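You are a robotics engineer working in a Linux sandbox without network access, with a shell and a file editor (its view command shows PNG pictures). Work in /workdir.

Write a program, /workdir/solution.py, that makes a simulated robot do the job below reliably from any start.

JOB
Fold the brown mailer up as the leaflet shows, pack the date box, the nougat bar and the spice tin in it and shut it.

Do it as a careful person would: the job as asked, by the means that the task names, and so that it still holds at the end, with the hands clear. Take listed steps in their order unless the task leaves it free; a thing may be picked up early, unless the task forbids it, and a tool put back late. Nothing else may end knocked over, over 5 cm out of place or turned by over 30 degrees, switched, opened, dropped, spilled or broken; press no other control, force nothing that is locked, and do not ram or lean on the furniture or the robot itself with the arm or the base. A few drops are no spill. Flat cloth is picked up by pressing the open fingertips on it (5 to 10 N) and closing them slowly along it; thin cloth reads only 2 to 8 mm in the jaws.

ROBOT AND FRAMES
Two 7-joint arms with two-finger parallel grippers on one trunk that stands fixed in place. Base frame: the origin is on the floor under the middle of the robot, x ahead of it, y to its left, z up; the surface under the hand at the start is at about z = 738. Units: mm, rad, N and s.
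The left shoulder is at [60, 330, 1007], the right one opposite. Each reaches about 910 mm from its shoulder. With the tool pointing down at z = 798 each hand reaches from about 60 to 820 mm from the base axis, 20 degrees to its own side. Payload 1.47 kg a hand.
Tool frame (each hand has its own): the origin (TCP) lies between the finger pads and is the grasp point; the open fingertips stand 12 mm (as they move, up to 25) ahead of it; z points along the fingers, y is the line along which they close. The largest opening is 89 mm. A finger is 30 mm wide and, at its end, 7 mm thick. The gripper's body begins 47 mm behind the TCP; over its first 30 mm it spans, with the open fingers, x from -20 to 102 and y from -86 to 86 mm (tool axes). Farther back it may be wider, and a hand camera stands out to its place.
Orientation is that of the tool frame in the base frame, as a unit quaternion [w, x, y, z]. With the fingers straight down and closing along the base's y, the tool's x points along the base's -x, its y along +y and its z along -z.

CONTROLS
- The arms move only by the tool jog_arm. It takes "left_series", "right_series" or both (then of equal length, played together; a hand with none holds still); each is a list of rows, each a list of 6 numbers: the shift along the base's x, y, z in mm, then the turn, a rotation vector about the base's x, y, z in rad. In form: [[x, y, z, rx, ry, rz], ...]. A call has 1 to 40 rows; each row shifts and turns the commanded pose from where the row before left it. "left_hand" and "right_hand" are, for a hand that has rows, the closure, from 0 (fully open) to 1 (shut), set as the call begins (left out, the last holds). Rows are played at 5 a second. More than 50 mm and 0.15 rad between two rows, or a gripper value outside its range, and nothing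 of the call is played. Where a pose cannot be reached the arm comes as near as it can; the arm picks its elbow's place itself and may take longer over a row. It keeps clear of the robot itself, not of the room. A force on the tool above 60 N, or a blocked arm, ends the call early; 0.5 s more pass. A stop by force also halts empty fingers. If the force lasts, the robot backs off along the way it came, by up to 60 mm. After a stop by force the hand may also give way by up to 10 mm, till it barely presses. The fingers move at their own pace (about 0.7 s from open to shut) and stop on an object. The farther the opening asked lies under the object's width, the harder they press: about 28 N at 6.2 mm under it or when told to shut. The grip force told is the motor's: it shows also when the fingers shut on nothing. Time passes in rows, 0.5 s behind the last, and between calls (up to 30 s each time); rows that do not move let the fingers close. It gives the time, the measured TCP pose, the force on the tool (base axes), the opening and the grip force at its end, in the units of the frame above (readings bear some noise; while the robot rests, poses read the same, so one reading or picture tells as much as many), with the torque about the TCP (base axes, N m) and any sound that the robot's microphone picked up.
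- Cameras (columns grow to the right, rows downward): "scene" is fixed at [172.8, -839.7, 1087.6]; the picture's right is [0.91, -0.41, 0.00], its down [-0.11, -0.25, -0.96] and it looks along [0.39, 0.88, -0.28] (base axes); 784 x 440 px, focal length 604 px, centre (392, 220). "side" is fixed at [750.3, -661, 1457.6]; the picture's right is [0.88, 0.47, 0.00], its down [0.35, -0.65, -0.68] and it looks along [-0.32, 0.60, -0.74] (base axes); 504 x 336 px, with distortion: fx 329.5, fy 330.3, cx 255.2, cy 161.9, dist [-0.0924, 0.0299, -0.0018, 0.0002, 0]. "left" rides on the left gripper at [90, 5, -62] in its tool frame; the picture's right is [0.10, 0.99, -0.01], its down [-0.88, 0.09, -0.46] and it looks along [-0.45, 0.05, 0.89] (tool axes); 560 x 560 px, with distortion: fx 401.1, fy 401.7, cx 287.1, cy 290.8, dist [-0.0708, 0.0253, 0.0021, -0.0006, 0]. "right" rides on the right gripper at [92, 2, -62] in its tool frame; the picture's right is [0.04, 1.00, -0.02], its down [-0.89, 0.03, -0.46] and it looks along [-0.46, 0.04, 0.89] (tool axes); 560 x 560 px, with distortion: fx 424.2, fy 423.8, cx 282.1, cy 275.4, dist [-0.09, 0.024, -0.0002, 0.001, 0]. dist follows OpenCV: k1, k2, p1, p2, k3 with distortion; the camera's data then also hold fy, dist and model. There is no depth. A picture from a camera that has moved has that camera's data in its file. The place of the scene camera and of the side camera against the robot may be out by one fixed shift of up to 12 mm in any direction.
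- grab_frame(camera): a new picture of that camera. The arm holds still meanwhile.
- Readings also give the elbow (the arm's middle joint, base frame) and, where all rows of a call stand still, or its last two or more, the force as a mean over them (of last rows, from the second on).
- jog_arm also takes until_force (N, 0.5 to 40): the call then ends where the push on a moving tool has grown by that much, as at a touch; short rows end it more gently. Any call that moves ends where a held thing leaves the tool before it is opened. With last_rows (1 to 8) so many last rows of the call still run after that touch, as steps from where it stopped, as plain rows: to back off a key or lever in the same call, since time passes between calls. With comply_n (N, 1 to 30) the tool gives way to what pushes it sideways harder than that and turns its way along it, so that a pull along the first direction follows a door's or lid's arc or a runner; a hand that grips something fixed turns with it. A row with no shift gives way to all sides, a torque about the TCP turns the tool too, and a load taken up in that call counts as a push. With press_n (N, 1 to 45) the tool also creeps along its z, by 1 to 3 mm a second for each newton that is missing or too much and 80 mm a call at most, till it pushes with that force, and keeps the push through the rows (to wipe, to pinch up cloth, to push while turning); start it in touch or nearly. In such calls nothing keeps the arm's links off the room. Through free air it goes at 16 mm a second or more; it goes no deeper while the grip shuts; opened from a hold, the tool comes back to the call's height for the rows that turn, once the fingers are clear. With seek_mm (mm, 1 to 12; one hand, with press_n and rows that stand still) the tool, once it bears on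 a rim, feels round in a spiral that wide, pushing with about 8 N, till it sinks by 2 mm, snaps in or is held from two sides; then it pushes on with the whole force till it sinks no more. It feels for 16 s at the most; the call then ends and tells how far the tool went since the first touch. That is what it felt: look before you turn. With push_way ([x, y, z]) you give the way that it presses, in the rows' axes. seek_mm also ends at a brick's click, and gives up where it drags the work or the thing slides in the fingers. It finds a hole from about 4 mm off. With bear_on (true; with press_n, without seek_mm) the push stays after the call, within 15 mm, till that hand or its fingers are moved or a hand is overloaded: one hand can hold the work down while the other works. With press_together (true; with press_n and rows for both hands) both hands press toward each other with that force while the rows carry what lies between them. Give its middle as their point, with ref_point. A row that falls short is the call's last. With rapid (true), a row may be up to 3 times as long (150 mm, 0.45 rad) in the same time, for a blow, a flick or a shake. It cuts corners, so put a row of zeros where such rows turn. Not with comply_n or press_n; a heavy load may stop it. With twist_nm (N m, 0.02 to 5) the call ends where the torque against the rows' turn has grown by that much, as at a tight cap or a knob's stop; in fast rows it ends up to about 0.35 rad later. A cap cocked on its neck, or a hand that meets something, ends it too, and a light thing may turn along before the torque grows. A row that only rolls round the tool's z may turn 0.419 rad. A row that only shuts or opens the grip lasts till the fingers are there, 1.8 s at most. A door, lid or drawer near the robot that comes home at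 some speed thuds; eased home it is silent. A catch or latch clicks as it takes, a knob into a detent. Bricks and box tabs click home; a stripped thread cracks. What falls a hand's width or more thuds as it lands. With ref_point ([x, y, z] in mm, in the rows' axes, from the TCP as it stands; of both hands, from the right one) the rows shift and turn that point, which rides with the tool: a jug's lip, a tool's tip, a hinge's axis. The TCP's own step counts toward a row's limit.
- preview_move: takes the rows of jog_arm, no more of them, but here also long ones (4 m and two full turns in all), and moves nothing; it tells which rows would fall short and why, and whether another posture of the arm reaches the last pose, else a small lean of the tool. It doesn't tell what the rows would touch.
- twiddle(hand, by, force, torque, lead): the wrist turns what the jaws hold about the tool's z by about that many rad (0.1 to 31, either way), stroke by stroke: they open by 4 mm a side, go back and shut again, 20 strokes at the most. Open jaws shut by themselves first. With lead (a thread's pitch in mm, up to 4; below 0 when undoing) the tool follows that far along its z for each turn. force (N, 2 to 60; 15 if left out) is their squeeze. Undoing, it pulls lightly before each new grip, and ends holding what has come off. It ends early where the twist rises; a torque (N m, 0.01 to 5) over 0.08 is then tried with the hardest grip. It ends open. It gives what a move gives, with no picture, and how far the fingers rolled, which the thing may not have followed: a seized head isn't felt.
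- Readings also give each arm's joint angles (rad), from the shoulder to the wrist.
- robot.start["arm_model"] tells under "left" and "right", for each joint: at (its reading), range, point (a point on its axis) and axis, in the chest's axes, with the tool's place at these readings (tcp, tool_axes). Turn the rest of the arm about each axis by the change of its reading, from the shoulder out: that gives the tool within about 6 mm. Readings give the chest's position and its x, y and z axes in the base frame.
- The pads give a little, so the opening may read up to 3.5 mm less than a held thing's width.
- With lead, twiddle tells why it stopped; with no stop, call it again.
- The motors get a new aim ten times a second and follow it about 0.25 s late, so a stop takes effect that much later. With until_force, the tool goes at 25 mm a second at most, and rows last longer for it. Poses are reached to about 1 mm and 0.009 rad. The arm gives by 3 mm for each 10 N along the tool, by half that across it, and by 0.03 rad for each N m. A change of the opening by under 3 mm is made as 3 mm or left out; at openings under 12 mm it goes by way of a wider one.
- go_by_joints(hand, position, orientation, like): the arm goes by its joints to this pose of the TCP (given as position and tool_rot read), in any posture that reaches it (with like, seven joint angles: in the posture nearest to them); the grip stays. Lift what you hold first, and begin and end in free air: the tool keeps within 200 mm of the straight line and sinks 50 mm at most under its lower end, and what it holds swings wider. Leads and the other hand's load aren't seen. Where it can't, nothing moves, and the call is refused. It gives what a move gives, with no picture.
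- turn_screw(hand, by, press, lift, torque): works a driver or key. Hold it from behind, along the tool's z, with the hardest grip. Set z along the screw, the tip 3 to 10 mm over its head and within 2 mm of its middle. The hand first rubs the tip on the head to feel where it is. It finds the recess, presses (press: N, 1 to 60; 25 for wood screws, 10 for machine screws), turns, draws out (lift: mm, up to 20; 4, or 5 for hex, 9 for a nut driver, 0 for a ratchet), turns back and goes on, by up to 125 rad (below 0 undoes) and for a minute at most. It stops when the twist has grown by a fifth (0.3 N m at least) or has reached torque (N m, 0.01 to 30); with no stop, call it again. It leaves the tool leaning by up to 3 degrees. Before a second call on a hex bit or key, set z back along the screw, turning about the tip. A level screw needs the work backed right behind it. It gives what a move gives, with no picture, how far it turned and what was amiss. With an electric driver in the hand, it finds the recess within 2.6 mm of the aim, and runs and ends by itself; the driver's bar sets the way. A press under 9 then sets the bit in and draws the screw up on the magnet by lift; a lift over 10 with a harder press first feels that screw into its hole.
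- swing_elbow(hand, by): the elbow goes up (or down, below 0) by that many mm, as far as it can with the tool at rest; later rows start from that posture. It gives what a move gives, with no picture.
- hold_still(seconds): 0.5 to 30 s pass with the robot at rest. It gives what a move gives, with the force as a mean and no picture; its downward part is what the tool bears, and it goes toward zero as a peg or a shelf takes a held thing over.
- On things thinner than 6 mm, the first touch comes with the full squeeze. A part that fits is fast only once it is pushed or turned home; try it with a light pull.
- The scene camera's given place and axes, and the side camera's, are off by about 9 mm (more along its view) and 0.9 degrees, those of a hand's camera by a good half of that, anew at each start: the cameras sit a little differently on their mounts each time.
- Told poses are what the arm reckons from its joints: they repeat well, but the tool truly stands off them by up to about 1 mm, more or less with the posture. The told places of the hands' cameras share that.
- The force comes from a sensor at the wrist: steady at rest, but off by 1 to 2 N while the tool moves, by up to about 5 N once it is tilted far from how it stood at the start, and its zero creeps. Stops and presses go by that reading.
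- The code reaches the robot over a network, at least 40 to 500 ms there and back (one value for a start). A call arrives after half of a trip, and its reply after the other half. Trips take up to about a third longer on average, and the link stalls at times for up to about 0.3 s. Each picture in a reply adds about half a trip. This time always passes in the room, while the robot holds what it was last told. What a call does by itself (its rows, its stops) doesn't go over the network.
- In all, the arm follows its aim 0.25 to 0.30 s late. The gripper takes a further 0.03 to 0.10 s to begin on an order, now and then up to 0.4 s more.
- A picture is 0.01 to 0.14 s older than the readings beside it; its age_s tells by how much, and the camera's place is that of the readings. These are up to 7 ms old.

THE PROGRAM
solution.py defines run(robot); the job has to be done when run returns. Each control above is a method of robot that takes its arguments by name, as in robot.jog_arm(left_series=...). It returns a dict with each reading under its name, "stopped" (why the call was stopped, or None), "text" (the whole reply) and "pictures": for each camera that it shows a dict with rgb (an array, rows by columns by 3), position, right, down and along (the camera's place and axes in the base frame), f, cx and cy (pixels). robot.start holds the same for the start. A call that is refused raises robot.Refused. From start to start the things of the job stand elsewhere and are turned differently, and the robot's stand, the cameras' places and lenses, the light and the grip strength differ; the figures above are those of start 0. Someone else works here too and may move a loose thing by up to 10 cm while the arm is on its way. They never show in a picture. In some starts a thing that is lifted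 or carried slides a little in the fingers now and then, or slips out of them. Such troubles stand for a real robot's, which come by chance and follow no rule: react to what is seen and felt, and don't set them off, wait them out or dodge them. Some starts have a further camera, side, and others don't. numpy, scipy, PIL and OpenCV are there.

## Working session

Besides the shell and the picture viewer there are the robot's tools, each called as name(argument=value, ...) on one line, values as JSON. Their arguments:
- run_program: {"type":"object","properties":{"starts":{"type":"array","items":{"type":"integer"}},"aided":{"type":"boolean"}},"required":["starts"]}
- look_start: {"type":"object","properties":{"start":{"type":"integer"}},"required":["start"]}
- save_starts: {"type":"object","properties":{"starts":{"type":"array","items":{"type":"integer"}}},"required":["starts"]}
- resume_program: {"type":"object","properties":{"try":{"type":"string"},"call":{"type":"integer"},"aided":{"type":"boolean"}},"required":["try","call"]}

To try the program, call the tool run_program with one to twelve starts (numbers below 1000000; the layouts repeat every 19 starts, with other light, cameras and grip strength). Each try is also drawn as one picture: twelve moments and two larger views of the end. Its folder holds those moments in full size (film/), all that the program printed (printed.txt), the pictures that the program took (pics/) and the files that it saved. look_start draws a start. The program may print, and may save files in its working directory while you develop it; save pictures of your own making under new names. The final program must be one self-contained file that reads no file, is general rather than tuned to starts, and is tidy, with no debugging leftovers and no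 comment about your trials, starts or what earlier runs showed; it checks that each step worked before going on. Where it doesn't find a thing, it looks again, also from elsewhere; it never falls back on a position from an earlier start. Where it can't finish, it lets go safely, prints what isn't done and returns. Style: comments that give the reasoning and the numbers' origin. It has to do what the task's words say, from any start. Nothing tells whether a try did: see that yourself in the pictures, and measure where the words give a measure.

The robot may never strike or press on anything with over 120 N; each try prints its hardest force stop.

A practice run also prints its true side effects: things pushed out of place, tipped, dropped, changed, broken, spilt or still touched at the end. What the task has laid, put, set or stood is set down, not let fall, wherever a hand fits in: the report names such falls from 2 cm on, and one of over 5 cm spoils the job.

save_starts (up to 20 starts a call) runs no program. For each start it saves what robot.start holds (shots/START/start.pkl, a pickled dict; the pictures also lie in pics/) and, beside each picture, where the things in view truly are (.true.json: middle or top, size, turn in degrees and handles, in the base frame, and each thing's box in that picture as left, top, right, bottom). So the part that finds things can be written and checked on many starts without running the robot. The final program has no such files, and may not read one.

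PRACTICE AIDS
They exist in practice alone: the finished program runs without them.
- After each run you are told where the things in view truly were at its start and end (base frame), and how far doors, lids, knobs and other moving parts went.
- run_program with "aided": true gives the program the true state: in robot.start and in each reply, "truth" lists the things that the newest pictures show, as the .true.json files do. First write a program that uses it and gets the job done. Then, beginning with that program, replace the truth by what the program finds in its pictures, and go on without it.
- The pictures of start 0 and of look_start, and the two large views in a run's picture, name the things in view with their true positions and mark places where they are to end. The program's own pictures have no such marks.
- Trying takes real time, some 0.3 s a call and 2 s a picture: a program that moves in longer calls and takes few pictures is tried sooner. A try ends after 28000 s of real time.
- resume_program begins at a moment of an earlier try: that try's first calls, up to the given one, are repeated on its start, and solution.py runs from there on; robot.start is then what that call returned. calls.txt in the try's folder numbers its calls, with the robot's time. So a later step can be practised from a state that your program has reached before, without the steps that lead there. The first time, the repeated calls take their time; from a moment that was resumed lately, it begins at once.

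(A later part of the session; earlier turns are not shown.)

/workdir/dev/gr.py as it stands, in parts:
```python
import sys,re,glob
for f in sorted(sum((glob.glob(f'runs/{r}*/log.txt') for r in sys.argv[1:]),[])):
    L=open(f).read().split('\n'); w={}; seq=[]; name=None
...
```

resume_program(try="066_start38", call=140, aided=true)

```text
start 38: the program ran to its end; ended at 290 s after 16 calls; force stops 0; side effects: parcel is still touched; parcel front is still touched; picture: runs/074_start38/film.png
truly, at the start (base frame, mm): brown mailer middle [526.0, -83.0, 740.0], turned 13.0 degrees; date box middle [646.0, 200.0, 747.0], turned -87.0 degrees; brown mailer inside top [525.0, -79.0, 741.0], turned 13.0 degrees; nougat bar middle [544.0, -395.0, 747.0], turned -104.0 degrees; spice tin middle [423.0, -280.0, 748.0], turned 29.0 degrees; brown mailer lid middle [488.0, 82.0, 740.0], turned to -0.0 degrees (shut 90.0, open 0.0); brown mailer back wall middle [507.0, 0.0, 740.0], turned to -0.0 degrees (shut 90.0, open 0.0); brown mailer left lid wing middle [390.0, 60.0, 740.0], turned to 0.0 degrees (shut 90.0, open 0.0); brown mailer left back ear middle [398.0, -26.0, 740.0], turned to 0.0 degrees (shut 90.0, open 0.0); brown mailer tuck flap middle [470.0, 160.0, 740.0], turned to -0.0 degrees (shut 90.0, open 0.0); brown mailer right lid wing middle [586.0, 105.0, 740.0], turned to 0.0 degrees (shut 90.0, open 0.0); brown mailer right back ear middle [617.0, 24.0, 740.0], turned to 0.0 degrees (shut 90.0, open 0.0); brown mailer left outer wall middle [409.0, -110.0, 740.0], turned to -0.0 degrees (shut 90.0, open 0.0); brown mailer left wall top middle [378.0, -117.0, 740.0], turned to -0.0 degrees (shut 90.0, open 0.0); brown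 mailer left inner wall middle [347.0, -124.0, 740.0], turned to 0.0 degrees (shut 90.0, open 0.0); brown mailer right outer wall middle [643.0, -56.0, 740.0], turned to -0.0 degrees (shut 90.0, open 0.0)
truly, at the end (base frame, mm): brown mailer middle [518.0, 1.0, 740.0], turned 90.0 degrees; date box middle [697.0, 262.0, 747.0], turned -45.0 degrees; brown mailer inside top [514.0, 1.0, 741.0], turned 90.0 degrees; nougat bar middle [544.0, -395.0, 747.0], turned -104.0 degrees; spice tin middle [411.0, -309.0, 748.0], turned 31.0 degrees; brown mailer front wall middle [603.0, 1.0, 740.0], turned to -0.0 degrees (shut 90.0, open 0.0); brown mailer right outer wall middle [519.0, 121.0, 740.0], turned to 0.0 degrees (shut 90.0, open 0.0); brown mailer right wall top middle [519.0, 154.0, 740.0], turned to 0.0 degrees (shut 90.0, open 0.0); brown mailer right back ear middle [435.0, 114.0, 740.0], turned to 0.0 degrees (shut 90.0, open 0.0); brown mailer right front ear middle [603.0, 113.0, 740.0], turned to 0.0 degrees (shut 90.0, open 0.0); brown mailer back wall middle [432.0, 2.0, 740.0], turned to 0.0 degrees (shut 90.0, open 0.0); brown mailer right inner wall middle [519.0, 185.0, 740.0], turned to 0.0 degrees (shut 90.0, open 0.0); brown mailer left front ear middle [601.0, -112.0, 740.0], turned to 0.0 degrees (shut 90.0, open 0.0); brown mailer left outer wall middle [517.0, -119.0, 740.0], turned to 0.1 degrees (shut 90.0, open 0.0); brown mailer right lid wing middle [348.0, 103.0, 740.0], turned to 0.0 degrees (shut 90.0, open 0.0); brown mailer lid middle [348.0, 2.0, 740.0], turned to -0.0 degrees (shut 90.0, open 0.0)
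truly, parts that move: brown mailer lid turns from 90 (shut) to 0 (open) degrees: -0 at the start, -0 to -0 on the way, -0 at the end; brown mailer back wall turns from 90 (shut) to 0 (open) degrees: -0 at the start, -0 to -0 on the way, 0 at the end; brown mailer left lid wing turns from 90 (shut) to 0 (open) degrees: 0 at the start, 0 to 0 on the way, 0 at the end; brown mailer left back ear turns from 90 (shut) to 0 (open) degrees: 0 at the start, 0 to 0 on the way, 0 at the end; brown mailer tuck flap turns from 90 (shut) to 0 (open) degrees: -0 at the start, -0 to -0 on the way, -0 at the end; brown mailer right lid wing turns from 90 (shut) to 0 (open) degrees: 0 at the start, 0 to 0 on the way, 0 at the end; brown mailer right back ear turns from 90 (shut) to 0 (open) degrees: 0 at the start, 0 to 0 on the way, 0 at the end; brown mailer left outer wall turns from 90 (shut) to 0 (open) degrees: -0 at the start, -0 to 0.1 on the way, 0.1 at the end
The mailer is folded, packed and shut.
```

```bash
cd /workdir && dev/xl
```

```text
== 3 x (try 0) call 140 t261 @143 look [520.8 0.3 738.6 90.1] err[0.4 -0.6 -0.2] sh[0.79 0.79] 
 144 hold_down:1101 t273 L[49.8 0.2 12.7]F[0.0 0.2 0.0] 
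 145 hold_down:1103/bear_down t275 L[51.0 4.2 7.4]F[-3.7 0.5 26.3]  @147 look [520.5 0.2 738.6 90.1] err[0.1 -0.8 -0.2] sh[0.57 0.57 0.57 0.57] 
148 LF[-3.0 0.5 32.1] RF[-0.0 -0.3 0.4] 
149 LF[-3.2 0.1 31.5] RF[-0.5 0.9 1.3] stopped in row 5 (right hand): touch
150 LF[-2.5 1.8 32.4] RF[-0.3 -2.4 7.3] 
151 LF[-2.5 1.9 32.6] RF[-0.3 -1.6 5.3]  @152 a 3 r 0 t 87 at [-35.8 -105.2 2.8] [517.8 1.2 89.4] F=-0.0
153 LF[-2.3 1.5 32.2] RF[0.1 -1.4 3.3]  @154 a 6 r 5 t 87 at [-36.1 -103.5 5.1] [517.8 1.2 89.4] F=-0.0
155 LF[-2.3 1.7 32.6] RF[-1.2 -0.6 4.8]  @156 a 9 r 10 t 87 at [-35.7 -103.2 7.2] [517.8 1.2 89.4] F=-0.0
## The mailer is folded, packed and shut.
## end t289 real 37 cpu 1
```

```bash
cd /workdir && dev/st 066_start44 4 0 220 | head -12; grep -h -B2 -A1 "60 N" runs/058_start8/log.txt | cut -c1-220; for f in runs/0[5-6]*/log.txt; do awk -v f=$f '/^== 4 /{on=1} /^== 5 /{on=0} on&&/^@/{l=$0} on&&/Setback/{s++} on&&/bear_down/&&!h{h=$4} END{if(l){sub(/.*F=/,"F=",l); print f, s+0, h, l}}' $f; done | sed 's/runs\///; s/\/log.txt//' | cut -c1-170
```

```text
== 4 lift the lid's edge (try 0) call 228 t404
 229 fold:1081/look t407 R[-208.9 -1.1 256.5]F[0 0 -0]w88.8/0.1 
@230 look [518.1 1.2 732.2 89.3]  sh[0.66 0.66] F=27
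 231 hold_down:1101 t411 L[-10.5 31.4 7.3]F[1 -0 1]w88.8/0.2 
 232 hold_down:1103/bear_down t413 L[-8.9 33.8 2.7]F[-0 -2 27]w89.3/0.9 
 233 fold:1087/look t415 L[-8.9 33.7 2.6]F[-1 -3 30]w89.3/0.8 R[-148.2 -0.3 256.7]F[0 0 0]w88.8/0.1 
@234 look [517.4 0.3 732.2 89.6]  sh[0.56 0.54 0.56 0.54] F=26
 235 pry_lid:1138 t419 L[-7.8 33.2 2.6]F[-0 -3 30]w89.3/1 R[-97.8 239.1 7.4]F[-0 0 0]w0.0/23 
 236 level_beside:1109 t421 L[-7.7 33.2 2.6]F[0 -2 31]w89.3/0.6 R[-97.8 240.1 -6.9]F[0 0 0]w0.0/22 
 237 pry_lid:1142 t423 R[-84.8 242.1 -8.9]F[0 -0 0]w0.0/22 stops so far: 1, the hardest at 60 N | stopped in row 8 (left hand): the force on the tool passed its limit at 60 N (the readings are from after the stop)
## Setback while trying to lift the lid's edge: stopped in row 8 (left hand): the force on the tool passed its limit at 60 N (the readings are from after the stop); the commanded pose is now the measured one
 238 ease_off:578 t425 R[-85.3 242.6 -9.9]F[-1 1 0]w17.6/0 stops so far: 1, the hardest at 60 N
 111 level_beside:1086 t260 L[-8.4 33.3 1.7]F[-1 -3 30]w89.8/1.3 R[-98.1 240.1 -0.3]F[0 -0 0]w0.0/24 stopped in row 5 (right hand): touch
 112 pry_lid:1119 t262 L[-6.7 34.9 0.9]F[2 -1 31]w90.4/3.6 R[-79.9 243.1 -0.4]F[-13 2 10]w0.0/22 
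 113 pry_lid:1120 t264 R[-79.2 242.7 6.1]F[0 -0 -0]w0.0/22 stops so far: 1, the hardest at 60 N | stopped in row 3 (left hand): the force on the tool passed its limit at 60 N (the readings are from after the stop)
## Setback while trying to lift the lid's edge: stopped in row 3 (left hand): the force on the tool passed its limit at 60 N (the readings are from after the stop); the commanded pose is now the measured one
 114 ease_off:571 t265 R[-79.6 242.9 5.3]F[-1 0 -0]w18.0/0.1 stops so far: 1, the hardest at 60 N
 115 free:693/lift t266 R[-79.2 242.8 95.3]F[-0 -0 -0]w18.0/0 stops so far: 1, the hardest at 60 N
 116 ease_off:571 t268 L[-6.9 33.7 2.9]F[-1 0 1]w89.1/0.3 stops so far: 1, the hardest at 60 N
 117 free:693/lift t269 L[-6.7 34.0 92.5]F[0 -0 0]w88.7/0 stops so far: 1, the hardest at 60 N
 118 let_go:708 t274 L[231.5 -21.7 161.7]F[0 0 -0]w88.7/0 R[-227.8 -47.8 148.6]F[0 -0 -0]w18.0/0.1 stops so far: 1, the hardest at 60 N
== 4 lift the lid's edge (try 2) call 118 t274
 119 fold:1058/look t277 R[-209.8 0.3 256.7]F[0 -0 -0]w88.7/0.1 stops so far: 1, the hardest at 60 N
@120 look [503.5 -0.4 734.2 83.5] err[-0.2 -0.0 0.1] sh[0.81 0.81] F=28(28) B=13
 121 hold_down:1078 t281 L[-10.4 32.2 7.4]F[0 0 -0]w88.7/0 stops so far: 1, the hardest at 60 N
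 122 hold_down:1080/bear_down t283 L[-8.2 33.6 1.9]F[-1 -3 27]w89.1/0.9 stops so far: 1, the hardest at 60 N
 123 fold:1064/look t284 L[-8.2 33.6 1.9]F[-0 -3 30]w89.1/0.5 R[-149.8 1.1 256.9]F[0 -0 -0]w88.7/0 stops so far: 1, the hardest at 60 N
@124 look [503.6 -0.3 734.2 83.5] err[-0.2 0.1 0.1] sh[0.66 0.67 0.66 0.67] F=28(28) B=13(13)
 125 ease_off:571 t286 L[-8.0 34.2 2.3]F[0 -1 10]w89.1/0.2 stops so far: 1, the hardest at 60 N
 126 free:693/lift t288 L[-6.9 37.1 86.7]F[0 0 -0]w88.7/0 stops so far: 1, the hardest at 60 N
 127 let_go:708 t292 L[232.2 -11.2 161.8]F[-0 0 -0]w88.7/0.1 R[-224.8 -62.1 162.4]F[-0 0 0]w88.7/0 stops so far: 1, the hardest at 60 N
== 5 fold up the front and the back wall (try 0) call 127 t292
 128 fold:1058/look t296 R[-210.0 -0.6 256.4]F[-0 -0 -0]w88.7/0 stops so far: 1, the hardest at 60 N
@129 look [503.3 -0.3 734.2 83.4] err[0.1 -0.2 0.2] sh[0.82 0.82] F=28(28) B=13
 130 hold_down:1078 t300 L[171.1 -0.6 11.8]F[-2 0 0]w88.7/0.2 stops so far: 1, the hardest at 60 N
 131 hold_down:1080/bear_down t302 L[171.3 3.1 7.1]F[-4 -1 30]w89.8/1.3 stops so far: 1, the hardest at 60 N
 132 fold:1064/look t304 L[171.3 3.2 7.0]F[-4 1 33]w89.8/1.7 R[-150.6 0.3 256.9]F[-0 0 -0]w88.7/0 stops so far: 1, the hardest at 60 N
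@133 look [503.0 -0.3 734.2 83.5] err[-0.2 -0.1 0.1] sh[0.82 0.82 0.82 0.82] F=28(28) B=13(13)
 134 sweep_front:1145 t312 L[171.4 2.9 6.9]F[-3 1 33]w89.8/1.5 R[29.5 -136.8 9.3]F[0 -0 -0]w0.0/22 stops so far: 1, the hardest at 60 N
 135 sweep_front:1146 t316 L[171.4 3.0 6.9]F[-4 1 33]w89.8/2 R[29.8 -46.6 36.1]F[-1 -2 4]w0.0/22 stops so far: 1, the hardest at 60 N
 136 sweep_front:1147/wait t332 L[171.4 3.1 6.9]F[-3 1 33]w89.8/1.4 stops so far: 1, the hardest at 60 N
 137 sweep_front:1148 t335 L[171.4 3.1 6.8]F[-3 1 33]w89.8/2.1 R[30.2 -125.5 129.1]F[0 -0 -0]w0.0/23 stops so far: 1, the hardest at 60 N
 138 fold:1070/rest t340 L[171.4 3.1 6.8]F[-3 2 33]w89.8/2.2 R[-224.3 -63.0 148.3]F[0 -0 -0]w0.0/23 stops so far: 1, the hardest at 60 N
 139 fold:1071/look t344 L[171.4 3.2 6.8]F[-3 1 33]w89.8/1.9 R[-150.2 -0.9 255.8]F[0 -0 0]w88.7/0 stops so far: 1, the hardest at 60 N
@140 look [503.3 -0.7 734.2 83.3] err[0.2 -0.4 0.1] sh[0.63 0.82 0.63 0.82] F=77(77) B=13(13)
 141 fold:1064/look t346 L[171.8 3.9 6.8]F[-3 2 33]w89.8/2.1 R[-149.9 -1.0 255.6]F[0 -0 0]w88.7/0 stops so far: 1, the hardest at 60 N
@142 look [503.3 -0.7 734.2 83.3] err[0.2 -0.4 0.1] sh[0.81 0.81 0.81 0.81] F=77(77) B=13(13)
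 143 sweep_back:1163 t353 L[171.8 4.0 6.8]F[-3 2 33]w90.1/1.9 R[29.0 280.3 9.4]F[-0 -1 -0]w0.0/22 stops so far: 1, the hardest at 60 N
 144 sweep_back:1165 t359 L[171.9 4.2 6.9]F[-3 2 33]w90.1/1.5 R[28.8 36.3 26.6]F[0 3 0]w0.0/22 stops so far: 1, the hardest at 60 N
 145 sweep_back:1166/wait t374 L[171.9 4.2 6.8]F[-3 2 33]w90.1/1.8 stops so far: 1, the hardest at 60 N
 146 sweep_back:1167 t381 L[171.9 4.2 6.8]F[-3 2 33]w90.1/2.5 R[-221.6 -2.1 198.3]F[-0 -0 -0]w0.0/23 stops so far: 1, the hardest at 60 N
 147 fold:1070/rest t383 L[171.9 4.3 6.8]F[-3 2 33]w90.1/2.1 R[-224.9 -64.6 148.0]F[0 -0 -0]w0.0/22 stops so far: 1, the hardest at 60 N
 148 fold:1071/look t387 L[171.8 4.3 6.8]F[-3 2 33]w90.1/2.7 R[-150.2 -2.0 254.8]F[-0 -0 -0]w88.7/0.2 stops so far: 1, the hardest at 60 N
@149 look [502.7 -0.4 734.2 83.5] err[-0.4 -0.1 0.3] sh[0.67 0.79 0.67 0.79] F=77(77) B=76(75)
 150 ease_off:571 t389 L[172.0 2.1 7.5]F[-1 1 6]w89.8/1.7 stops so far: 1, the hardest at 60 N
 151 free:693/lift t391 L[171.8 2.5 95.5]F[-1 0 0]w88.7/0.1 stops so far: 1, the hardest at 60 N
 152 let_go:708 t395 L[232.2 -11.8 162.3]F[-0 0 0]w88.7/0.1 R[-224.4 -65.3 159.6]F[-0 -0 -0]w88.7/0.1 stops so far: 1, the hardest at 60 N
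== 6 fold in the right ears (try 0) call 152 t395
 153 fold:1058/look t398 R[-209.6 -2.5 254.5]F[-0 -0 -0]w88.7/0.1 stops so far: 1, the hardest at 60 N
@154 look [502.5 -0.4 734.2 83.5] err[-0.5 -0.4 0.5] sh[0.91 0.91] F=77 B=76
 155 hold_down:1078 t403 L[171.4 -0.8 13.7]F[-1 -0 0]w88.7/0 stops so far: 1, the hardest at 60 N
 156 hold_down:1080/bear_down t405 L[172.4 3.8 7.2]F[-3 -0 30]w89.8/1.2 stops so far: 1, the hardest at 60 N
 157 fold:1064/look t408 L[172.4 4.0 7.1]F[-3 1 32]w89.8/1 R[-39.8 -1.3 255.2]F[-0 -0 -0]w88.7/0.2 stops so far: 1, the hardest at 60 N
@158 look [504.0 -0.1 734.2 83.5] err[0.9 -0.0 0.1] sh[0.76 0.76 0.76 0.76] F=77(77) B=75(75)
 159 sweep_ear:1193 t412 L[171.9 5.5 7.1]F[-3 1 32]w89.8/1.1 R[-128.9 -114.5 19.0]F[-0 -1 -0]w0.0/23 stops so far: 1, the hardest at 60 N
 160 sweep_ear:1194 t417 L[171.8 5.6 7.1]F[-3 1 33]w89.8/1.4 R[-57.7 -26.3 10.9]F[-0 0 0]w0.0/23 stops so far: 1, the hardest at 60 N
 161 sweep_ear:1196/wait t426 L[171.8 5.7 7.0]F[-3 1 32]w89.8/1.6 stops so far: 1, the hardest at 60 N
 162 sweep_ear:1197 t429 L[171.9 5.7 7.0]F[-3 2 33]w89.8/2.1 R[-168.8 -58.0 28.6]F[0 -0 -0]w0.0/22 stops so far: 1, the hardest at 60 N
 163 fold:1070/rest t431 L[171.9 5.7 7.0]F[-3 2 33]w89.8/1.7 R[-224.0 -62.6 148.2]F[-0 -1 0]w0.0/22 stops so far: 1, the hardest at 60 N
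 164 fold:1071/look t433 L[171.9 5.7 7.0]F[-4 2 33]w89.8/2.1 R[-39.2 -1.1 254.7]F[-0 0 -0]w88.7/0.1 stops so far: 1, the hardest at 60 N
@165 look [504.0 -0.3 734.2 83.4] err[1.0 -0.6 0.3] sh[0.62 0.75 0.62 0.75] F=74(74) B=75(75)
 166 fold:1064/look t435 L[172.2 6.0 7.0]F[-4 2 33]w89.8/1.6 R[-39.2 -1.3 254.9]F[0 -0 -0]w88.7/0.1 stops so far: 1, the hardest at 60 N
@167 look [503.9 -0.4 734.2 83.4] err[0.9 -0.6 0.2] sh[0.75 0.76 0.75 0.76] F=74(74) B=75(75)
 168 sweep_ear:1193 t439 L[172.2 6.0 6.7]F[-4 1 33]w89.8/1.7 R[-128.3 111.0 19.2]F[0 -0 -0]w0.0/22 stops so far: 1, the hardest at 60 N
 169 sweep_ear:1194 t446 L[172.2 6.0 6.7]F[-4 2 33]w89.8/2.4 R[-58.1 23.5 10.7]F[-1 -0 -0]w0.0/23 stops so far: 1, the hardest at 60 N
 170 sweep_ear:1196/wait t454 L[172.2 6.1 6.7]F[-4 2 33]w89.8/1.3 stops so far: 1, the hardest at 60 N
 171 sweep_ear:1197 t459 L[172.2 6.1 6.7]F[-3 3 33]w89.8/1.8 R[-169.0 54.9 28.8]F[-0 -0 -1]w0.0/23 stops so far: 1, the hardest at 60 N
 172 fold:1070/rest t461 L[172.2 6.1 6.7]F[-4 2 33]w89.8/1.2 R[-225.4 -62.6 148.2]F[-0 -0 -0]w0.0/23 stops so far: 1, the hardest at 60 N
 173 fold:1071/look t463 L[172.2 6.1 6.7]F[-4 2 33]w89.8/1.9 R[-39.0 -0.7 255.3]F[0 -1 -0]w88.7/0.1 stops so far: 1, the hardest at 60 N
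@174 look [503.8 -0.7 734.2 83.4] err[0.8 -0.9 0.2] sh[0.57 0.76 0.57 0.76] F=74(74) B=72(72) RBE=92
 175 ease_off:571 t465 L[173.1 6.0 7.6]F[-0 4 7]w89.1/0.3 stops so far: 1, the hardest at 60 N
 176 free:693/lift t466 L[172.5 5.3 95.7]F[-1 -0 -0]w88.7/0.1 stops so far: 1, the hardest at 60 N
 177 let_go:708 t470 L[232.3 -9.5 161.9]F[0 0 -0]w88.7/0.1 R[-223.1 -64.2 159.9]F[0 -0 -0]w88.7/0.1 stops so far: 1, the hardest at 60 N
== 7 fold in the left ears (try 0) call 177 t470
 178 fold:1058/look t474 L[210.1 0.1 256.5]F[0 0 -0]w88.7/0.1 stops so far: 1, the hardest at 60 N
@179 look [503.3 0.4 734.2 83.5] err[0.4 0.3 -0.2] sh[0.68 0.68] F=74(74) B=73 RBE=92(88)
 180 hold_down:1078 t480 R[-170.1 -1.0 11.1]F[0 -1 -0]w88.7/0 stops so far: 1, the hardest at 60 N
 181 hold_down:1080/bear_down t481 R[-171.7 0.8 7.4]F[4 -1 30]w89.1/1.1 stops so far: 1, the hardest at 60 N
 182 fold:1064/look t485 L[40.7 -0.0 256.8]F[0 0 -0]w88.7/0 R[-171.7 0.9 7.4]F[5 -1 33]w89.1/1.8 stops so far: 1, the hardest at 60 N
@183 look [503.6 0.9 734.2 83.5] err[0.6 0.7 -0.0] sh[0.81 0.79 0.81 0.79] F=74(74) B=72(72) RBE=92(88)
 184 sweep_ear:1193 t489 L[130.1 -112.2 21.6]F[0 0 -0]w0.0/19 R[-172.3 1.3 7.3]F[4 -1 31]w89.1/0.8 stops so far: 1, the hardest at 60 N
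 185 sweep_ear:1194 t494 L[59.9 -24.2 13.4]F[1 1 -0]w0.0/22 R[-172.3 1.3 7.3]F[5 -1 31]w89.1/1.1 stops so far: 1, the hardest at 60 N
 186 sweep_ear:1196/wait t503 R[-172.3 1.4 7.3]F[4 -1 31]w89.1/1.4 stops so far: 1, the hardest at 60 N
 187 sweep_ear:1197 t506 L[170.9 -55.9 30.3]F[-0 0 0]w0.0/20 R[-172.3 1.4 7.3]F[4 -1 31]w89.8/1.2 stops so far: 1, the hardest at 60 N
 188 fold:1070/rest t508 L[234.1 -8.9 149.1]F[0 -0 -1]w0.0/20 R[-172.3 1.4 7.3]F[4 -1 30]w89.8/1.2 stops so far: 1, the hardest at 60 N
 189 fold:1071/look t510 L[41.2 1.0 257.1]F[0 0 -0]w88.7/0.2 R[-172.3 1.5 7.3]F[4 -1 31]w89.8/1 stops so far: 1, the hardest at 60 N
@190 look [503.4 0.9 734.2 83.5] err[0.4 0.6 0.0] sh[0.78 0.78 0.78 0.78] F=74(74) B=72(72) RBE=92(88)
 191 fold:1064/look t512 L[41.6 0.7 257.1]F[0 0 -0]w88.7/0.2 R[-172.3 1.4 7.3]F[4 -1 31]w89.8/1.7 stops so far: 1, the hardest at 60 N
@192 look [503.5 0.9 734.2 83.6] err[0.5 0.6 0.0] sh[0.78 0.78 0.78 0.78] F=74(74) B=72(72) RBE=92(88)
 193 sweep_ear:1193 t516 L[130.0 112.8 20.7]F[-2 0 -1]w0.0/23 R[-172.3 1.6 7.3]F[4 -1 31]w89.8/0.9 stops so far: 1, the hardest at 60 N
 194 sweep_ear:1194 t522 L[58.4 24.9 13.9]F[1 0 -0]w0.0/23 R[-172.3 1.6 7.2]F[4 -1 31]w89.8/1.4 stops so far: 1, the hardest at 60 N
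 195 sweep_ear:1196/wait t531 R[-172.4 1.9 7.3]F[4 -1 31]w89.8/1.3 stops so far: 1, the hardest at 60 N
 196 sweep_ear:1197 t536 L[170.3 56.5 30.1]F[-3 0 -0]w0.0/23 R[-172.4 1.9 7.3]F[4 -0 31]w89.8/1.4 stops so far: 1, the hardest at 60 N
 197 fold:1070/rest t538 L[234.0 -10.7 150.2]F[0 -0 -0]w0.0/23 R[-172.4 1.9 7.3]F[4 -2 29]w89.8/1.7 stops so far: 1, the hardest at 60 N
 198 fold:1071/look t540 L[39.9 0.6 257.1]F[0 0 0]w88.7/0.1 R[-172.4 2.0 7.3]F[4 -1 30]w89.8/1.3 stops so far: 1, the hardest at 60 N
@199 look [503.6 1.2 734.2 83.6] err[0.7 1.1 -0.2] sh[0.77 0.79 0.77 0.79] F=74(74) B=73(73) LBE=92 RBE=92(88)
 200 ease_off:571 t542 R[-173.2 1.7 8.0]F[-1 1 3]w89.1/1.4 stops so far: 1, the hardest at 60 N
 201 free:693/lift t543 R[-172.3 1.9 96.7]F[-0 -1 -0]w88.7/0.1 stops so far: 1, the hardest at 60 N
 202 let_go:708 t548 L[233.0 -10.1 162.2]F[-0 0 0]w88.7/0 R[-224.9 -62.2 162.6]F[-0 -1 -0]w88.7/0.1 stops so far: 1, the hardest at 60 N
== 8 raise the left outer wall (try 0) call 202 t548
 203 hold_upright:1259/look t551 L[149.4 0.4 257.4]F[0 0 -0]w88.7/0.1 stops so far: 1, the hardest at 60 N
@204 look [502.8 0.6 734.2 83.4] err[-0.2 0.5 0.4] sh[0.72 0.76 0.72 0.76] F=75 B=73 LBE=92(89) RBE=92(88)
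 205 draw_ears:1229 t554 L[86.8 0.7 79.6]F[-0 0 0]w56.1/0.1 stops so far: 1, the hardest at 60 N
 206 draw_ears:1231 t556 L[87.5 0.1 57.7]F[0 -0 1]w56.1/0.1 stops so far: 1, the hardest at 60 N
 207 draw_ears:1231 t556 L[87.1 -0.0 55.4]F[1 1 3]w42.8/0 stops so far: 1, the hardest at 60 N
 208 draw_ears:1231 t558 L[86.7 -0.2 51.3]F[0 0 4]w28.6/0.2 stops so far: 1, the hardest at 60 N
 209 pinch_ears:1243 t560 R[-87.7 -1.0 30.5]F[-0 -1 -1]w39.4/0 stops so far: 1, the hardest at 60 N
 210 pinch_ears:1245 t562 R[-87.3 -0.4 4.7]F[-0 -1 -0]w15.6/0.1 stops so far: 1, the hardest at 60 N
 211 pinch:1236/grip t563 R[-87.6 -0.2 5.1]F[-0 -1 -0]w2.7/24 stops so far: 1, the hardest at 60 N
 212 hold_upright:1269/lift t565 L[86.8 0.7 129.0]F[-0 0 -1]w28.9/0.2 stops so far: 1, the hardest at 60 N
 213 hold_upright:1270/look t567 L[150.7 0.2 257.6]F[0 0 -1]w88.4/0 stops so far: 1, the hardest at 60 N
@214 look [502.9 1.0 734.2 83.5] err[-0.2 0.5 -0.0] sh[0.72 0.72] F=82(82) B=83(82)
 215 ease_off:571 t568 R[-87.7 -0.1 4.6]F[-0 -1 -0]w20.7/0 stops so far: 1, the hardest at 60 N
 216 free:693/lift t570 R[-87.5 0.1 95.3]F[0 -0 -0]w20.7/0.1 stops so far: 1, the hardest at 60 N
 217 hold_upright:1259/look t571 L[149.8 -0.0 257.6]F[0 0 -0]w88.4/0.2 stops so far: 1, the hardest at 60 N
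@218 look [502.9 1.1 734.2 83.5] err[-0.1 0.5 -0.0] sh[0.52 0.74 0.52 0.74] F=78(77) B=76(76)
 219 draw_ears:1229 t574 L[87.0 -0.1 79.8]F[0 -0 -0]w56.4/0 stops so far: 1, the hardest at 60 N
 220 draw_ears:1231 t576 L[87.6 -0.2 57.9]F[-0 0 -0]w56.4/0.1 stops so far: 1, the hardest at 60 N
 221 draw_ears:1231 t578 L[87.6 -1.2 54.1]F[1 1 4]w39.4/0.1 stops so far: 1, the hardest at 60 N
 222 draw_ears:1231 t579 L[87.0 -0.5 48.6]F[-0 0 3]w21.8/0 stops so far: 1, the hardest at 60 N
 223 pinch_ears:1243 t582 R[-87.5 -0.9 29.6]F[0 -1 -1]w40.1/0 stops so far: 1, the hardest at 60 N
 224 pinch_ears:1245 t583 R[-87.3 -0.9 4.2]F[0 -0 0]w16.0/0.1 stops so far: 1, the hardest at 60 N
 225 pinch:1236/grip t585 R[-87.7 -1.1 4.7]F[-0 -1 -0]w2.7/25 stops so far: 1, the hardest at 60 N
 226 hold_upright:1269/lift t586 L[87.8 -0.4 127.5]F[0 0 -0]w21.8/0 stops so far: 1, the hardest at 60 N
 227 hold_upright:1270/look t588 L[149.8 0.4 257.1]F[0 0 -0]w88.4/0.1 stops so far: 1, the hardest at 60 N
@228 look [502.0 1.7 734.2 83.5] err[-0.6 0.7 -0.4] sh[0.72 0.72] F=87(87) B=87(86)
 229 start_side_wall:1373/look t590 L[149.6 0.7 256.8]F[0 -0 -0]w88.4/0.2 stops so far: 1, the hardest at 60 N
< truncated lines 138-368 >
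...hardest at 60 N
 458 push_back:1509 t1061 L[-0.2 -36.3 14.8]F[0 -0 -0]w0.0/23 stops so far: 1, the hardest at 60 N
 459 push_back:1513 t1062 L[-0.8 -28.3 15.5]F[0 -1 0]w13.9/0.1 stops so far: 1, the hardest at 60 N
 460 push_back:1513 t1064 L[0.2 -16.0 14.8]F[1 0 -0]w34.7/0 stops so far: 1, the hardest at 60 N
 461 push_back:1514 t1066 L[0.2 -15.0 190.0]F[0 -0 -0]w25.8/0 stops so far: 1, the hardest at 60 N
 462 seen_in_box:1489/look t1069 L[39.6 0.7 256.5]F[0 -0 -0]w88.7/0 stops so far: 1, the hardest at 60 N
@463 look [494.6 19.7 734.2 86.0] err[1.6 1.4 -0.2] sh[0.65 0.65] F=89 B=89 L=-38(-39) T=74(72) LW=92(90) RW=92(91)
 465 pack:1571/rest t1072 L[232.0 -28.4 161.5]F[1 -0 0]w88.7/0.1 stops so far: 1, the hardest at 60 N
== 14 pack the nougat bar (try 0) call 465 t1072
 466 take_hold:780 t1075 R[-340.1 -244.9 128.7]F[0 -0 -0]w88.7/0.1 stops so far: 1, the hardest at 60 N
@467 nougat bar [716 -333 74 101 37] err[0.7 0.8 -0.7 -0.5 2.9]
 468 take_hold:780 t1077 R[-338.6 -244.4 58.8]F[0 0 -0]w88.7/0.1 stops so far: 1, the hardest at 60 N
@469 nougat bar None 
 470 survey:670 t1082 L[429.7 6.1 401.3]F[1 -0 -0]w88.7/0.1 R[-468.9 -57.8 401.0]F[0 -0 -0]w88.7/0.1 stops so far: 1, the hardest at 60 N
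 473 survey:670 t1086 L[149.8 -13.2 401.5]F[1 -0 -0]w88.7/0.1 R[-189.5 -38.6 400.7]F[0 -0 -0]w88.7/0.1 stops so far: 1, the hardest at 60 N
@475 nougat bar [716 -333 74 96 30] err[1.1 0.7 -0.6 -5.6 -4.2]
@475 spice tin [359 -269 47 54 53] err[-1.3 -0.4 -0.0 0.7 -0.5]
@475 survey [494.6 19.7 734.2 86.0] err[1.3 1.3 0.1] sh[] F=89 B=89 L=-38(-39) T=74(72) LW=92(90) RW=92(91)
 476 take_hold:780 t1092 R[-339.7 -245.0 129.6]F[0 -0 -0]w88.7/0 stops so far: 1, the hardest at 60 N
@477 nougat bar None 
 478 survey:670 t1097 L[429.1 5.8 401.4]F[1 -0 -0]w88.7/0 R[-470.5 -58.6 401.3]F[1 -0 -0]w88.7/0 stops so far: 1, the hardest at 60 N
 481 survey:670 t1100 L[149.1 -13.3 401.1]F[1 -0 -0]w88.7/0.1 R[-191.2 -38.6 400.4]F[1 -0 -0]w88.7/0 stops so far: 1, the hardest at 60 N
@483 nougat bar [717 -333 75 96 30] err[1.7 0.7 -0.3 -5.7 -4.1]
@483 spice tin [358 -269 54 54 53] err[-2.0 -0.3 -0.0 1.3 0.1]
@483 survey [494.6 19.7 734.2 86.0] err[1.3 1.3 0.1] sh[] F=89 B=89 L=-38(-39) T=74(72) LW=92(90) RW=92(91)
 484 take_hold:780 t1106 R[-341.2 -247.2 130.0]F[0 -0 -0]w88.7/0.1 stops so far: 1, the hardest at 60 N
@485 nougat bar None 
 486 survey:670 t1112 L[428.2 5.9 401.1]F[0 -0 -1]w88.7/0.1 R[-471.3 -58.1 400.8]F[1 0 -1]w88.7/0.1 stops so far: 1, the hardest at 60 N
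 489 survey:670 t1115 L[148.6 -13.2 401.6]F[0 0 -0]w88.7/0 R[-192.4 -38.7 400.9]F[0 -0 -1]w88.7/0.1 stops so far: 1, the hardest at 60 N
@491 nougat bar [716 -333 75 97 30] err[1.2 1.1 -0.3 -5.2 -4.2]
@491 spice tin [359 -269 43 55 52] err[-1.2 -0.4 -0.0 1.8 -1.4]
@491 survey [494.6 19.7 734.2 86.0] err[1.3 1.3 0.1] sh[] F=89 B=89 L=-38(-39) T=74(72) LW=92(90) RW=92(91)
 492 take_hold:780 t1121 R[-342.2 -244.9 129.7]F[1 0 -0]w88.7/0.1 stops so far: 1, the hardest at 60 N
@493 nougat bar [716 -334 75 100 34] err[0.8 0.2 -0.3 -1.9 0.4]
 494 take_hold:780 t1123 R[-343.7 -243.9 60.0]F[1 -0 -0]w88.7/0.1 stops so far: 1, the hardest at 60 N
@495 nougat bar [716 -334 75 100 34] err[0.9 0.4 0.0 -2.4 0.1]
 496 take_hold:795 t1126 R[-343.4 -244.7 11.8]F[0 -0 -0]w60.9/0.2 stops so far: 1, the hardest at 60 N
 497 close_gently:765/grip t1127 R[-343.3 -244.4 8.2]F[0 0 -0]w39.4/0.1 stops so far: 1, the hardest at 60 N
 498 close_gently:766/grip t1128 R[-343.3 -244.4 7.9]F[0 0 -0]w36.7/0.1 stops so far: 1, the hardest at 60 N
 499 close_gently:765/grip t1129 R[-343.2 -244.4 8.2]F[0 0 -0]w39.4/0 stops so far: 1, the hardest at 60 N
 500 close_gently:766/grip t1130 R[-343.2 -244.4 7.9]F[0 0 -0]w36.7/0 stops so far: 1, the hardest at 60 N
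 501 close_gently:765/grip t1132 R[-343.2 -244.4 8.2]F[0 0 -0]w39.4/0 stops so far: 1, the hardest at 60 N
 502 close_gently:766/grip t1133 R[-343.3 -244.4 7.9]F[0 0 -0]w35.7/0.1 stops so far: 1, the hardest at 60 N
 503 close_gently:765/grip t1134 R[-343.3 -244.4 8.1]F[0 0 -0]w38.8/0.1 stops so far: 1, the hardest at 60 N
 504 close_gently:766/grip t1135 R[-343.3 -244.4 7.9]F[1 -0 -0]w35.7/0.1 stops so far: 1, the hardest at 60 N
 505 close_gently:765/grip t1136 R[-343.3 -244.4 8.1]F[0 0 -0]w38.8/0.1 stops so far: 1, the hardest at 60 N
 506 close_gently:766/grip t1137 R[-343.3 -244.4 7.9]F[1 0 -0]w35.7/0 stops so far: 1, the hardest at 60 N
 507 close_gently:765/grip t1138 R[-343.3 -244.4 8.1]F[0 0 -0]w38.8/0 stops so far: 1, the hardest at 60 N
 508 close_gently:766/grip t1139 R[-343.3 -244.4 7.9]F[0 0 -0]w35.7/0.2 stops so far: 1, the hardest at 60 N
 509 close_gently:765/grip t1140 R[-343.3 -244.4 8.1]F[0 -0 -0]w38.8/0.1 stops so far: 1, the hardest at 60 N
 510 close_gently:766/grip t1142 R[-343.3 -244.4 7.9]F[1 0 -0]w35.7/0 stops so far: 1, the hardest at 60 N
 511 close_gently:765/grip t1143 R[-343.3 -244.4 8.1]F[0 0 -0]w38.8/0.1 stops so far: 1, the hardest at 60 N
 512 close_gently:766/grip t1144 R[-343.3 -244.4 7.8]F[0 0 -0]w34.7/0 stops so far: 1, the hardest at 60 N
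 513 close_gently:765/grip t1145 R[-343.3 -244.4 8.0]F[0 0 -0]w37.7/0.1 stops so far: 1, the hardest at 60 N
 514 close_gently:766/grip t1146 R[-343.2 -244.3 7.8]F[0 0 -0]w34.7/0.1 stops so far: 1, the hardest at 60 N
 515 close_gently:765/grip t1147 R[-343.3 -244.4 8.0]F[1 -0 -0]w37.7/0 stops so far: 1, the hardest at 60 N
 516 close_gently:766/grip t1148 R[-343.3 -244.4 7.8]F[0 0 -0]w34.7/0 stops so far: 1, the hardest at 60 N
 517 close_gently:765/grip t1150 R[-343.3 -244.4 8.0]F[1 -0 -0]w37.7/0 stops so far: 1, the hardest at 60 N
 518 close_gently:766/grip t1151 R[-343.3 -244.4 7.8]F[0 0 -0]w34.7/0.1 stops so far: 1, the hardest at 60 N
 519 close_gently:765/grip t1152 R[-343.3 -244.4 8.0]F[0 -0 -0]w37.7/0.1 stops so far: 1, the hardest at 60 N
 520 close_gently:766/grip t1153 R[-343.3 -244.4 7.8]F[1 -0 -0]w34.7/0 stops so far: 1, the hardest at 60 N
 521 close_gently:765/grip t1154 R[-343.3 -244.4 8.0]F[1 -0 -0]w37.7/0.1 stops so far: 1, the hardest at 60 N
 522 close_gently:766/grip t1155 R[-343.3 -244.4 7.7]F[1 -0 -0]w34.3/1.7 stops so far: 1, the hardest at 60 N
 523 close_gently:765/grip t1156 R[-343.3 -244.4 8.0]F[0 0 -0]w37.1/0 stops so far: 1, the hardest at 60 N
 524 close_gently:766/grip t1157 R[-343.3 -244.4 7.7]F[0 -0 -0]w34.3/0.7 stops so far: 1, the hardest at 60 N
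 525 close_gently:765/grip t1158 R[-343.3 -244.4 8.0]F[0 0 -0]w37.1/0.1 stops so far: 1, the hardest at 60 N
 526 close_gently:766/grip t1159 R[-343.3 -244.4 7.7]F[1 0 -0]w34.3/0.4 stops so far: 1, the hardest at 60 N
 527 close_gently:765/grip t1160 R[-343.3 -244.4 8.0]F[1 -0 -0]w37.7/0.2 stops so far: 1, the hardest at 60 N
 528 close_gently:766/grip t1162 R[-343.3 -244.4 7.7]F[1 -0 -0]w34.3/1.5 stops so far: 1, the hardest at 60 N
 529 carry:805 t1163 R[-343.4 -244.8 37.5]F[0 -0 -1]w34.3/1.9 stops so far: 1, the hardest at 60 N
 530 put_in:1546/look t1165 L[207.8 2.0 256.3]F[1 -0 -1]w88.7/0 stops so far: 1, the hardest at 60 N
@531 look [493.4 17.3 734.2 85.9] err[0.0 -0.8 0.0] sh[0.65 0.65] F=89(90) B=89(90) L=-38(-39) T=74(72) LW=92(90) RW=92
 532 carry:805 t1171 R[-5.6 -15.2 95.1]F[1 -0 -0]w34.3/1.8 stops so far: 1, the hardest at 60 N
 533 put_in:1549/look t1172 L[207.5 1.2 256.3]F[0 0 -0]w88.7/0.1 stops so far: 1, the hardest at 60 N
@534 look [493.7 17.7 734.2 86.0] err[0.3 -0.4 0.1] sh[0.52 0.52] F=89(90) B=89(90) L=-38(-39) T=74 LW=92(90) RW=92(91)
 536 put_in:1551 t1175 R[-6.6 -18.5 40.2]F[0 -0 -0]w34.3/1.9 stops so far: 1, the hardest at 60 N
 537 put_down:813 t1177 R[-5.7 -19.3 13.5]F[-0 1 -0]w34.3/1.7 stops so far: 1, the hardest at 60 N | stopped in row 2 (right hand): touch
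 538 put_down:816/grip t1178 R[-5.8 -19.1 15.7]F[2 -0 2]w42.8/0.1 stops so far: 1, the hardest at 60 N
 539 put_in:1553 t1181 R[-21.4 -29.0 201.2]F[1 -0 -0]w43.2/0 stops so far: 1, the hardest at 60 N
 540 put_in:1554/rest t1184 L[229.3 -28.8 162.1]F[0 -0 -0]w88.7/0 stops so far: 1, the hardest at 60 N
 541 seen_in_box:1489/look t1188 R[-40.6 -0.1 257.4]F[0 -0 -0]w88.7/0.1 stops so far: 1, the hardest at 60 N
@542 look [493.9 17.5 734.2 85.8] err[1.8 0.2 0.2] sh[0.69 0.69] F=89 B=89 L=-38(-39) T=74(72) LW=92(90) RW=92(91)
 544 pack:1571/rest t1190 R[-226.3 -62.5 162.6]F[0 -0 -1]w88.7/0.2 stops so far: 1, the hardest at 60 N
== 15 pack the spice tin (try 0) call 544 t1190
 545 take_hold:780 t1192 R[-296.5 113.3 128.5]F[1 -0 -0]w88.7/0.1 stops so far: 1, the hardest at 60 N
@546 spice tin [359 -268 37 51 51] err[-0.6 0.8 -0.0 -1.8 -2.2]
 547 take_hold:780 t1194 R[-295.4 112.4 58.7]F[1 -0 -0]w88.7/0 stops so far: 1, the hardest at 60 N
@548 spice tin [359 -269 70 52 52] err[-0.9 -0.0 -0.0 -1.4 -1.5]
 549 take_hold:795 t1197 R[-296.0 113.5 14.7]F[1 -0 -0]w77.9/0 stops so far: 1, the hardest at 60 N
 550 take_hold:798/grip t1199 R[-296.0 113.6 8.7]F[1 -0 -0]w52.4/21 stops so far: 1, the hardest at 60 N
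 551 carry:805 t1200 R[-296.4 113.4 38.8]F[0 1 -1]w52.4/21 stops so far: 1, the hardest at 60 N
 552 put_in:1546/look t1204 L[207.7 1.2 255.9]F[1 -0 -0]w88.7/0 stops so far: 1, the hardest at 60 N
@553 look [493.1 16.4 734.2 86.2] err[0.8 -0.9 0.3] sh[0.62 0.62] F=89 B=89 L=-38 T=74(72) LW=92(90) RW=92(91)
 554 carry:805 t1209 R[-0.2 -15.7 95.1]F[0 -0 -1]w52.4/22 stops so far: 1, the hardest at 60 N
 555 put_in:1549/look t1210 L[207.3 1.0 256.1]F[1 -0 -0]w88.7/0.1 stops so far: 1, the hardest at 60 N
@556 look [492.8 16.5 734.2 85.9] err[0.5 -0.8 0.5] sh[0.64 0.64] F=89(89) B=89(90) L=-38(-39) T=74 LW=92(90) RW=92(91)
 557 put_in:1551 t1212 R[0.3 11.9 59.4]F[0 -0 -1]w52.4/22 stops so far: 1, the hardest at 60 N
 558 put_down:813 t1215 R[0.6 10.7 29.9]F[1 -0 0]w52.4/22 stops so far: 1, the hardest at 60 N | stopped in row 2 (right hand): touch
 559 put_down:816/grip t1216 R[0.5 10.7 31.6]F[1 -0 -0]w61.2/0.1 stops so far: 1, the hardest at 60 N
 560 put_in:1553 t1219 R[-20.0 -29.2 201.6]F[1 -0 -1]w61.2/0.1 stops so far: 1, the hardest at 60 N
 561 put_in:1554/rest t1222 L[231.2 -29.8 161.3]F[1 -0 -0]w88.7/0.1 stops so far: 1, the hardest at 60 N
 562 seen_in_box:1489/look t1223 R[-40.6 0.6 256.9]F[0 -0 -0]w88.7/0.1 stops so far: 1, the hardest at 60 N
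@563 look [493.7 17.4 734.2 85.8] err[1.7 0.1 0.2] sh[0.66 0.66] F=89 B=89 L=-38(-39) T=74(72) LW=92(90) RW=92(91)
 565 pack:1571/rest t1227 R[-224.7 -61.5 162.5]F[1 -0 -0]w88.7/0.1 stops so far: 1, the hardest at 60 N
== 16 shut the lid (try 0) call 565 t1227
 566 shut_lid:1614/look t1231 R[-150.4 1.4 257.6]F[0 -0 -0]w88.7/0 stops so far: 1, the hardest at 60 N
@567 look [492.4 18.3 734.2 85.7] err[0.1 1.0 -0.2] sh[0.90 0.90 0.90 0.90] F=89 B=89 L=-38(-39) T=74(72) LW=92(90) RW=92(91)
 568 shut_lid:1615 t1238 L[81.9 -1.0 79.9]F[-2 1 -1]w49.6/0 stops so far: 1, the hardest at 60 N
 569 shut_lid:1618/bear_down t1239 L[81.6 -0.5 74.9]F[-2 2 30]w50.0/0.9 stops so far: 1, the hardest at 60 N
 570 shut_lid:1619/look t1241 L[81.6 -0.5 74.9]F[-2 2 30]w50.0/0.8 R[-149.8 1.6 257.5]F[0 -0 -0]w88.7/0.1 stops so far: 1, the hardest at 60 N
@571 look [492.1 18.0 734.2 85.7] err[-0.1 0.6 0.0] sh[0.85 0.85 0.85 0.85] F=89(89) B=89(90) L=-38(-39) T=74(72) LW=92(90) LT=90(94) RW=92(91)
 572 tuck_in:1601 t1245 L[81.9 -0.7 74.9]F[-2 3 30]w50.0/0.7 R[1.0 83.2 134.9]F[1 0 -1]w88.7/0 stops so far: 1, the hardest at 60 N
 573 tuck_in:1603 t1250 L[82.2 -0.7 74.9]F[-2 2 30]w50.0/0.7 R[-0.1 -58.1 117.4]F[0 2 0]w88.7/0.5 stops so far: 1, the hardest at 60 N
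 574 tuck_in:1604 t1251 L[82.2 -0.7 74.9]F[-2 2 30]w50.0/0.8 R[0.5 -42.0 118.9]F[1 -0 1]w56.1/0.1 stops so far: 1, the hardest at 60 N
 575 tuck_in:1605 t1253 L[82.1 -0.7 74.9]F[-2 2 30]w50.0/0.5 R[0.0 -7.7 92.2]F[-0 -3 2]w56.8/2.2 stops so far: 1, the hardest at 60 N
 576 tuck_in:1606 t1255 L[82.1 -0.7 74.9]F[-2 1 29]w50.0/0.3 R[0.3 -15.2 80.4]F[-2 4 7]w58.5/7.4 stops so far: 1, the hardest at 60 N
 577 tuck_in:1607 t1257 L[85.1 -7.0 74.5]F[-0 -8 29]w49.3/0.1 R[2.9 -55.5 69.1]F[-0 -0 2]w55.1/0.4 stops so far: 1, the hardest at 60 N | stopped in row 3 (right hand): the held thing left the tool
 578 tuck_in:1607 t1258 L[85.1 -7.0 74.4]F[-0 -8 29]w49.3/0.1 R[2.4 -59.9 69.7]F[2 4 4]w56.1/2.9 stops so far: 1, the hardest at 60 N
 579 tuck_in:1609 t1259 L[85.1 -6.9 74.4]F[-0 -8 29]w49.3/0 R[2.8 -55.4 70.1]F[2 -0 4]w38.1/0.8 stops so far: 1, the hardest at 60 N
 580 tuck_in:1609 t1261 L[82.6 -4.4 74.5]F[-2 -5 30]w49.6/0.1 R[-2.8 -51.4 72.2]F[-2 -6 6]w27.5/21 stops so far: 1, the hardest at 60 N
 581 tuck_in:1609 t1262 L[81.7 -3.9 74.7]F[-3 -4 30]w50.0/0 R[-4.8 -45.4 73.0]F[-4 -10 6]w25.8/23 stops so far: 1, the hardest at 60 N
 582 shut_lid:1624 t1264 L[81.3 -2.8 74.4]F[-3 -2 31]w50.3/0.3 R[0.5 -35.8 59.3]F[0 -0 -0]w0.0/22 stops so far: 1, the hardest at 60 N | stopped in row 5 (right hand): the held thing left the tool
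 583 shut_lid:1624 t1265 L[81.2 -2.8 74.5]F[-3 -2 30]w50.3/0.6 R[0.3 -36.4 57.2]F[-3 1 9]w0.0/22 stops so far: 1, the hardest at 60 N
 584 shut_lid:1626/lift t1266 L[84.0 2.8 87.6]F[-3 1 -1]w49.6/0.1 R[0.5 -36.4 57.2]F[-3 2 10]w0.0/21 stops so far: 1, the hardest at 60 N
 585 ease_off:571 t1268 L[87.3 2.9 88.4]F[-3 1 -1]w67.7/0 R[0.5 -36.4 57.2]F[-3 2 10]w0.0/22 stops so far: 1, the hardest at 60 N
 586 free:693/lift t1269 L[176.4 3.0 101.3]F[-3 1 -1]w67.7/0.1 R[0.5 -36.5 57.2]F[-2 1 9]w0.0/22 stops so far: 1, the hardest at 60 N
 587 ease_off:571 t1270 R[1.0 -39.1 56.8]F[-1 -1 3]w18.0/0 stops so far: 1, the hardest at 60 N
 588 free:693/lift t1272 R[2.3 -37.5 144.8]F[1 -0 -1]w18.0/0 stops so far: 1, the hardest at 60 N
 589 let_go:708 t1278 L[232.6 -31.1 155.6]F[1 -0 -1]w67.7/0.1 R[-225.0 -65.4 149.0]F[0 -0 -0]w18.0/0 stops so far: 1, the hardest at 60 N
 590 shut_lid:1629/look t1282 R[-150.1 -1.1 257.0]F[0 -0 -0]w88.7/0.1 stops so far: 1, the hardest at 60 N
@591 look [499.0 18.0 734.2 84.3] err[1.3 0.0 -0.3] sh[0.88 0.88 0.88 0.88] F=89 B=89 LW=92(90) LI=90(86) RW=92(91)
 592 let_go:708 t1286 L[232.2 -18.7 155.5]F[1 0 -1]w67.7/0 R[-225.3 -64.5 162.0]F[0 -0 -1]w88.7/0 stops so far: 1, the hardest at 60 N
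## The mailer is folded, packed and shut.
050_start1 0 L[-7.7 F=27(27) B=16(14)
054_start4 0 L[-7.3 F=28(27) B=16(14)
054_start6 0 L[-8.0 F=24(26) B=14(14)
054_start7 0 L[-8.5 F=27(28) B=13(15)
058_start11 0 L[-7.5 F=26(27) B=9(10)
058_start12 0 L[-9.1 F=27(27) B=15(14)
058_start14 0 L[-8.7 F=29(29) B=14(13)
058_start32 0 L[-7.8 F=28(27) B=16(14)
058_start8 2 L[-7.3 F=28(28) B=13(13)
058_start9 0 L[-7.9 F=27(27) B=16(14)
062_start13 0 L[-9.0 F=27(27) B=15(14)
062_start15 1 L[-7.4 F=28(27) B=9(9)
062_start16 0 L[-8.0 F=26(26) B=15(15)
062_start20 0 L[-8.0 F=29(27) B=15(14)
062_start21 0 L[-9.0 F=25(26) B=13(14)
062_start24 0 L[-9.0 F=26(27) B=14(14)
062_start29 0 L[-8.0 F=24(26) B=15(14)
062_start36 0 L[-7.0 F=26(27) B=16(14)
066_start41 0 L[-8.5 F=26 B=16
066_start44 1 L[-8.9 F=26 B=15
066_start46 0 L[-8.0 F=25 B=10
066_start47 0 L[-9.1 F=25 B=16
066_start49 0 L[-7.1 F=24 B=10
066_start50 0 L[-7.7 F=27 B=14
066_start54 0 L[-9.0 F=27 B=16
```

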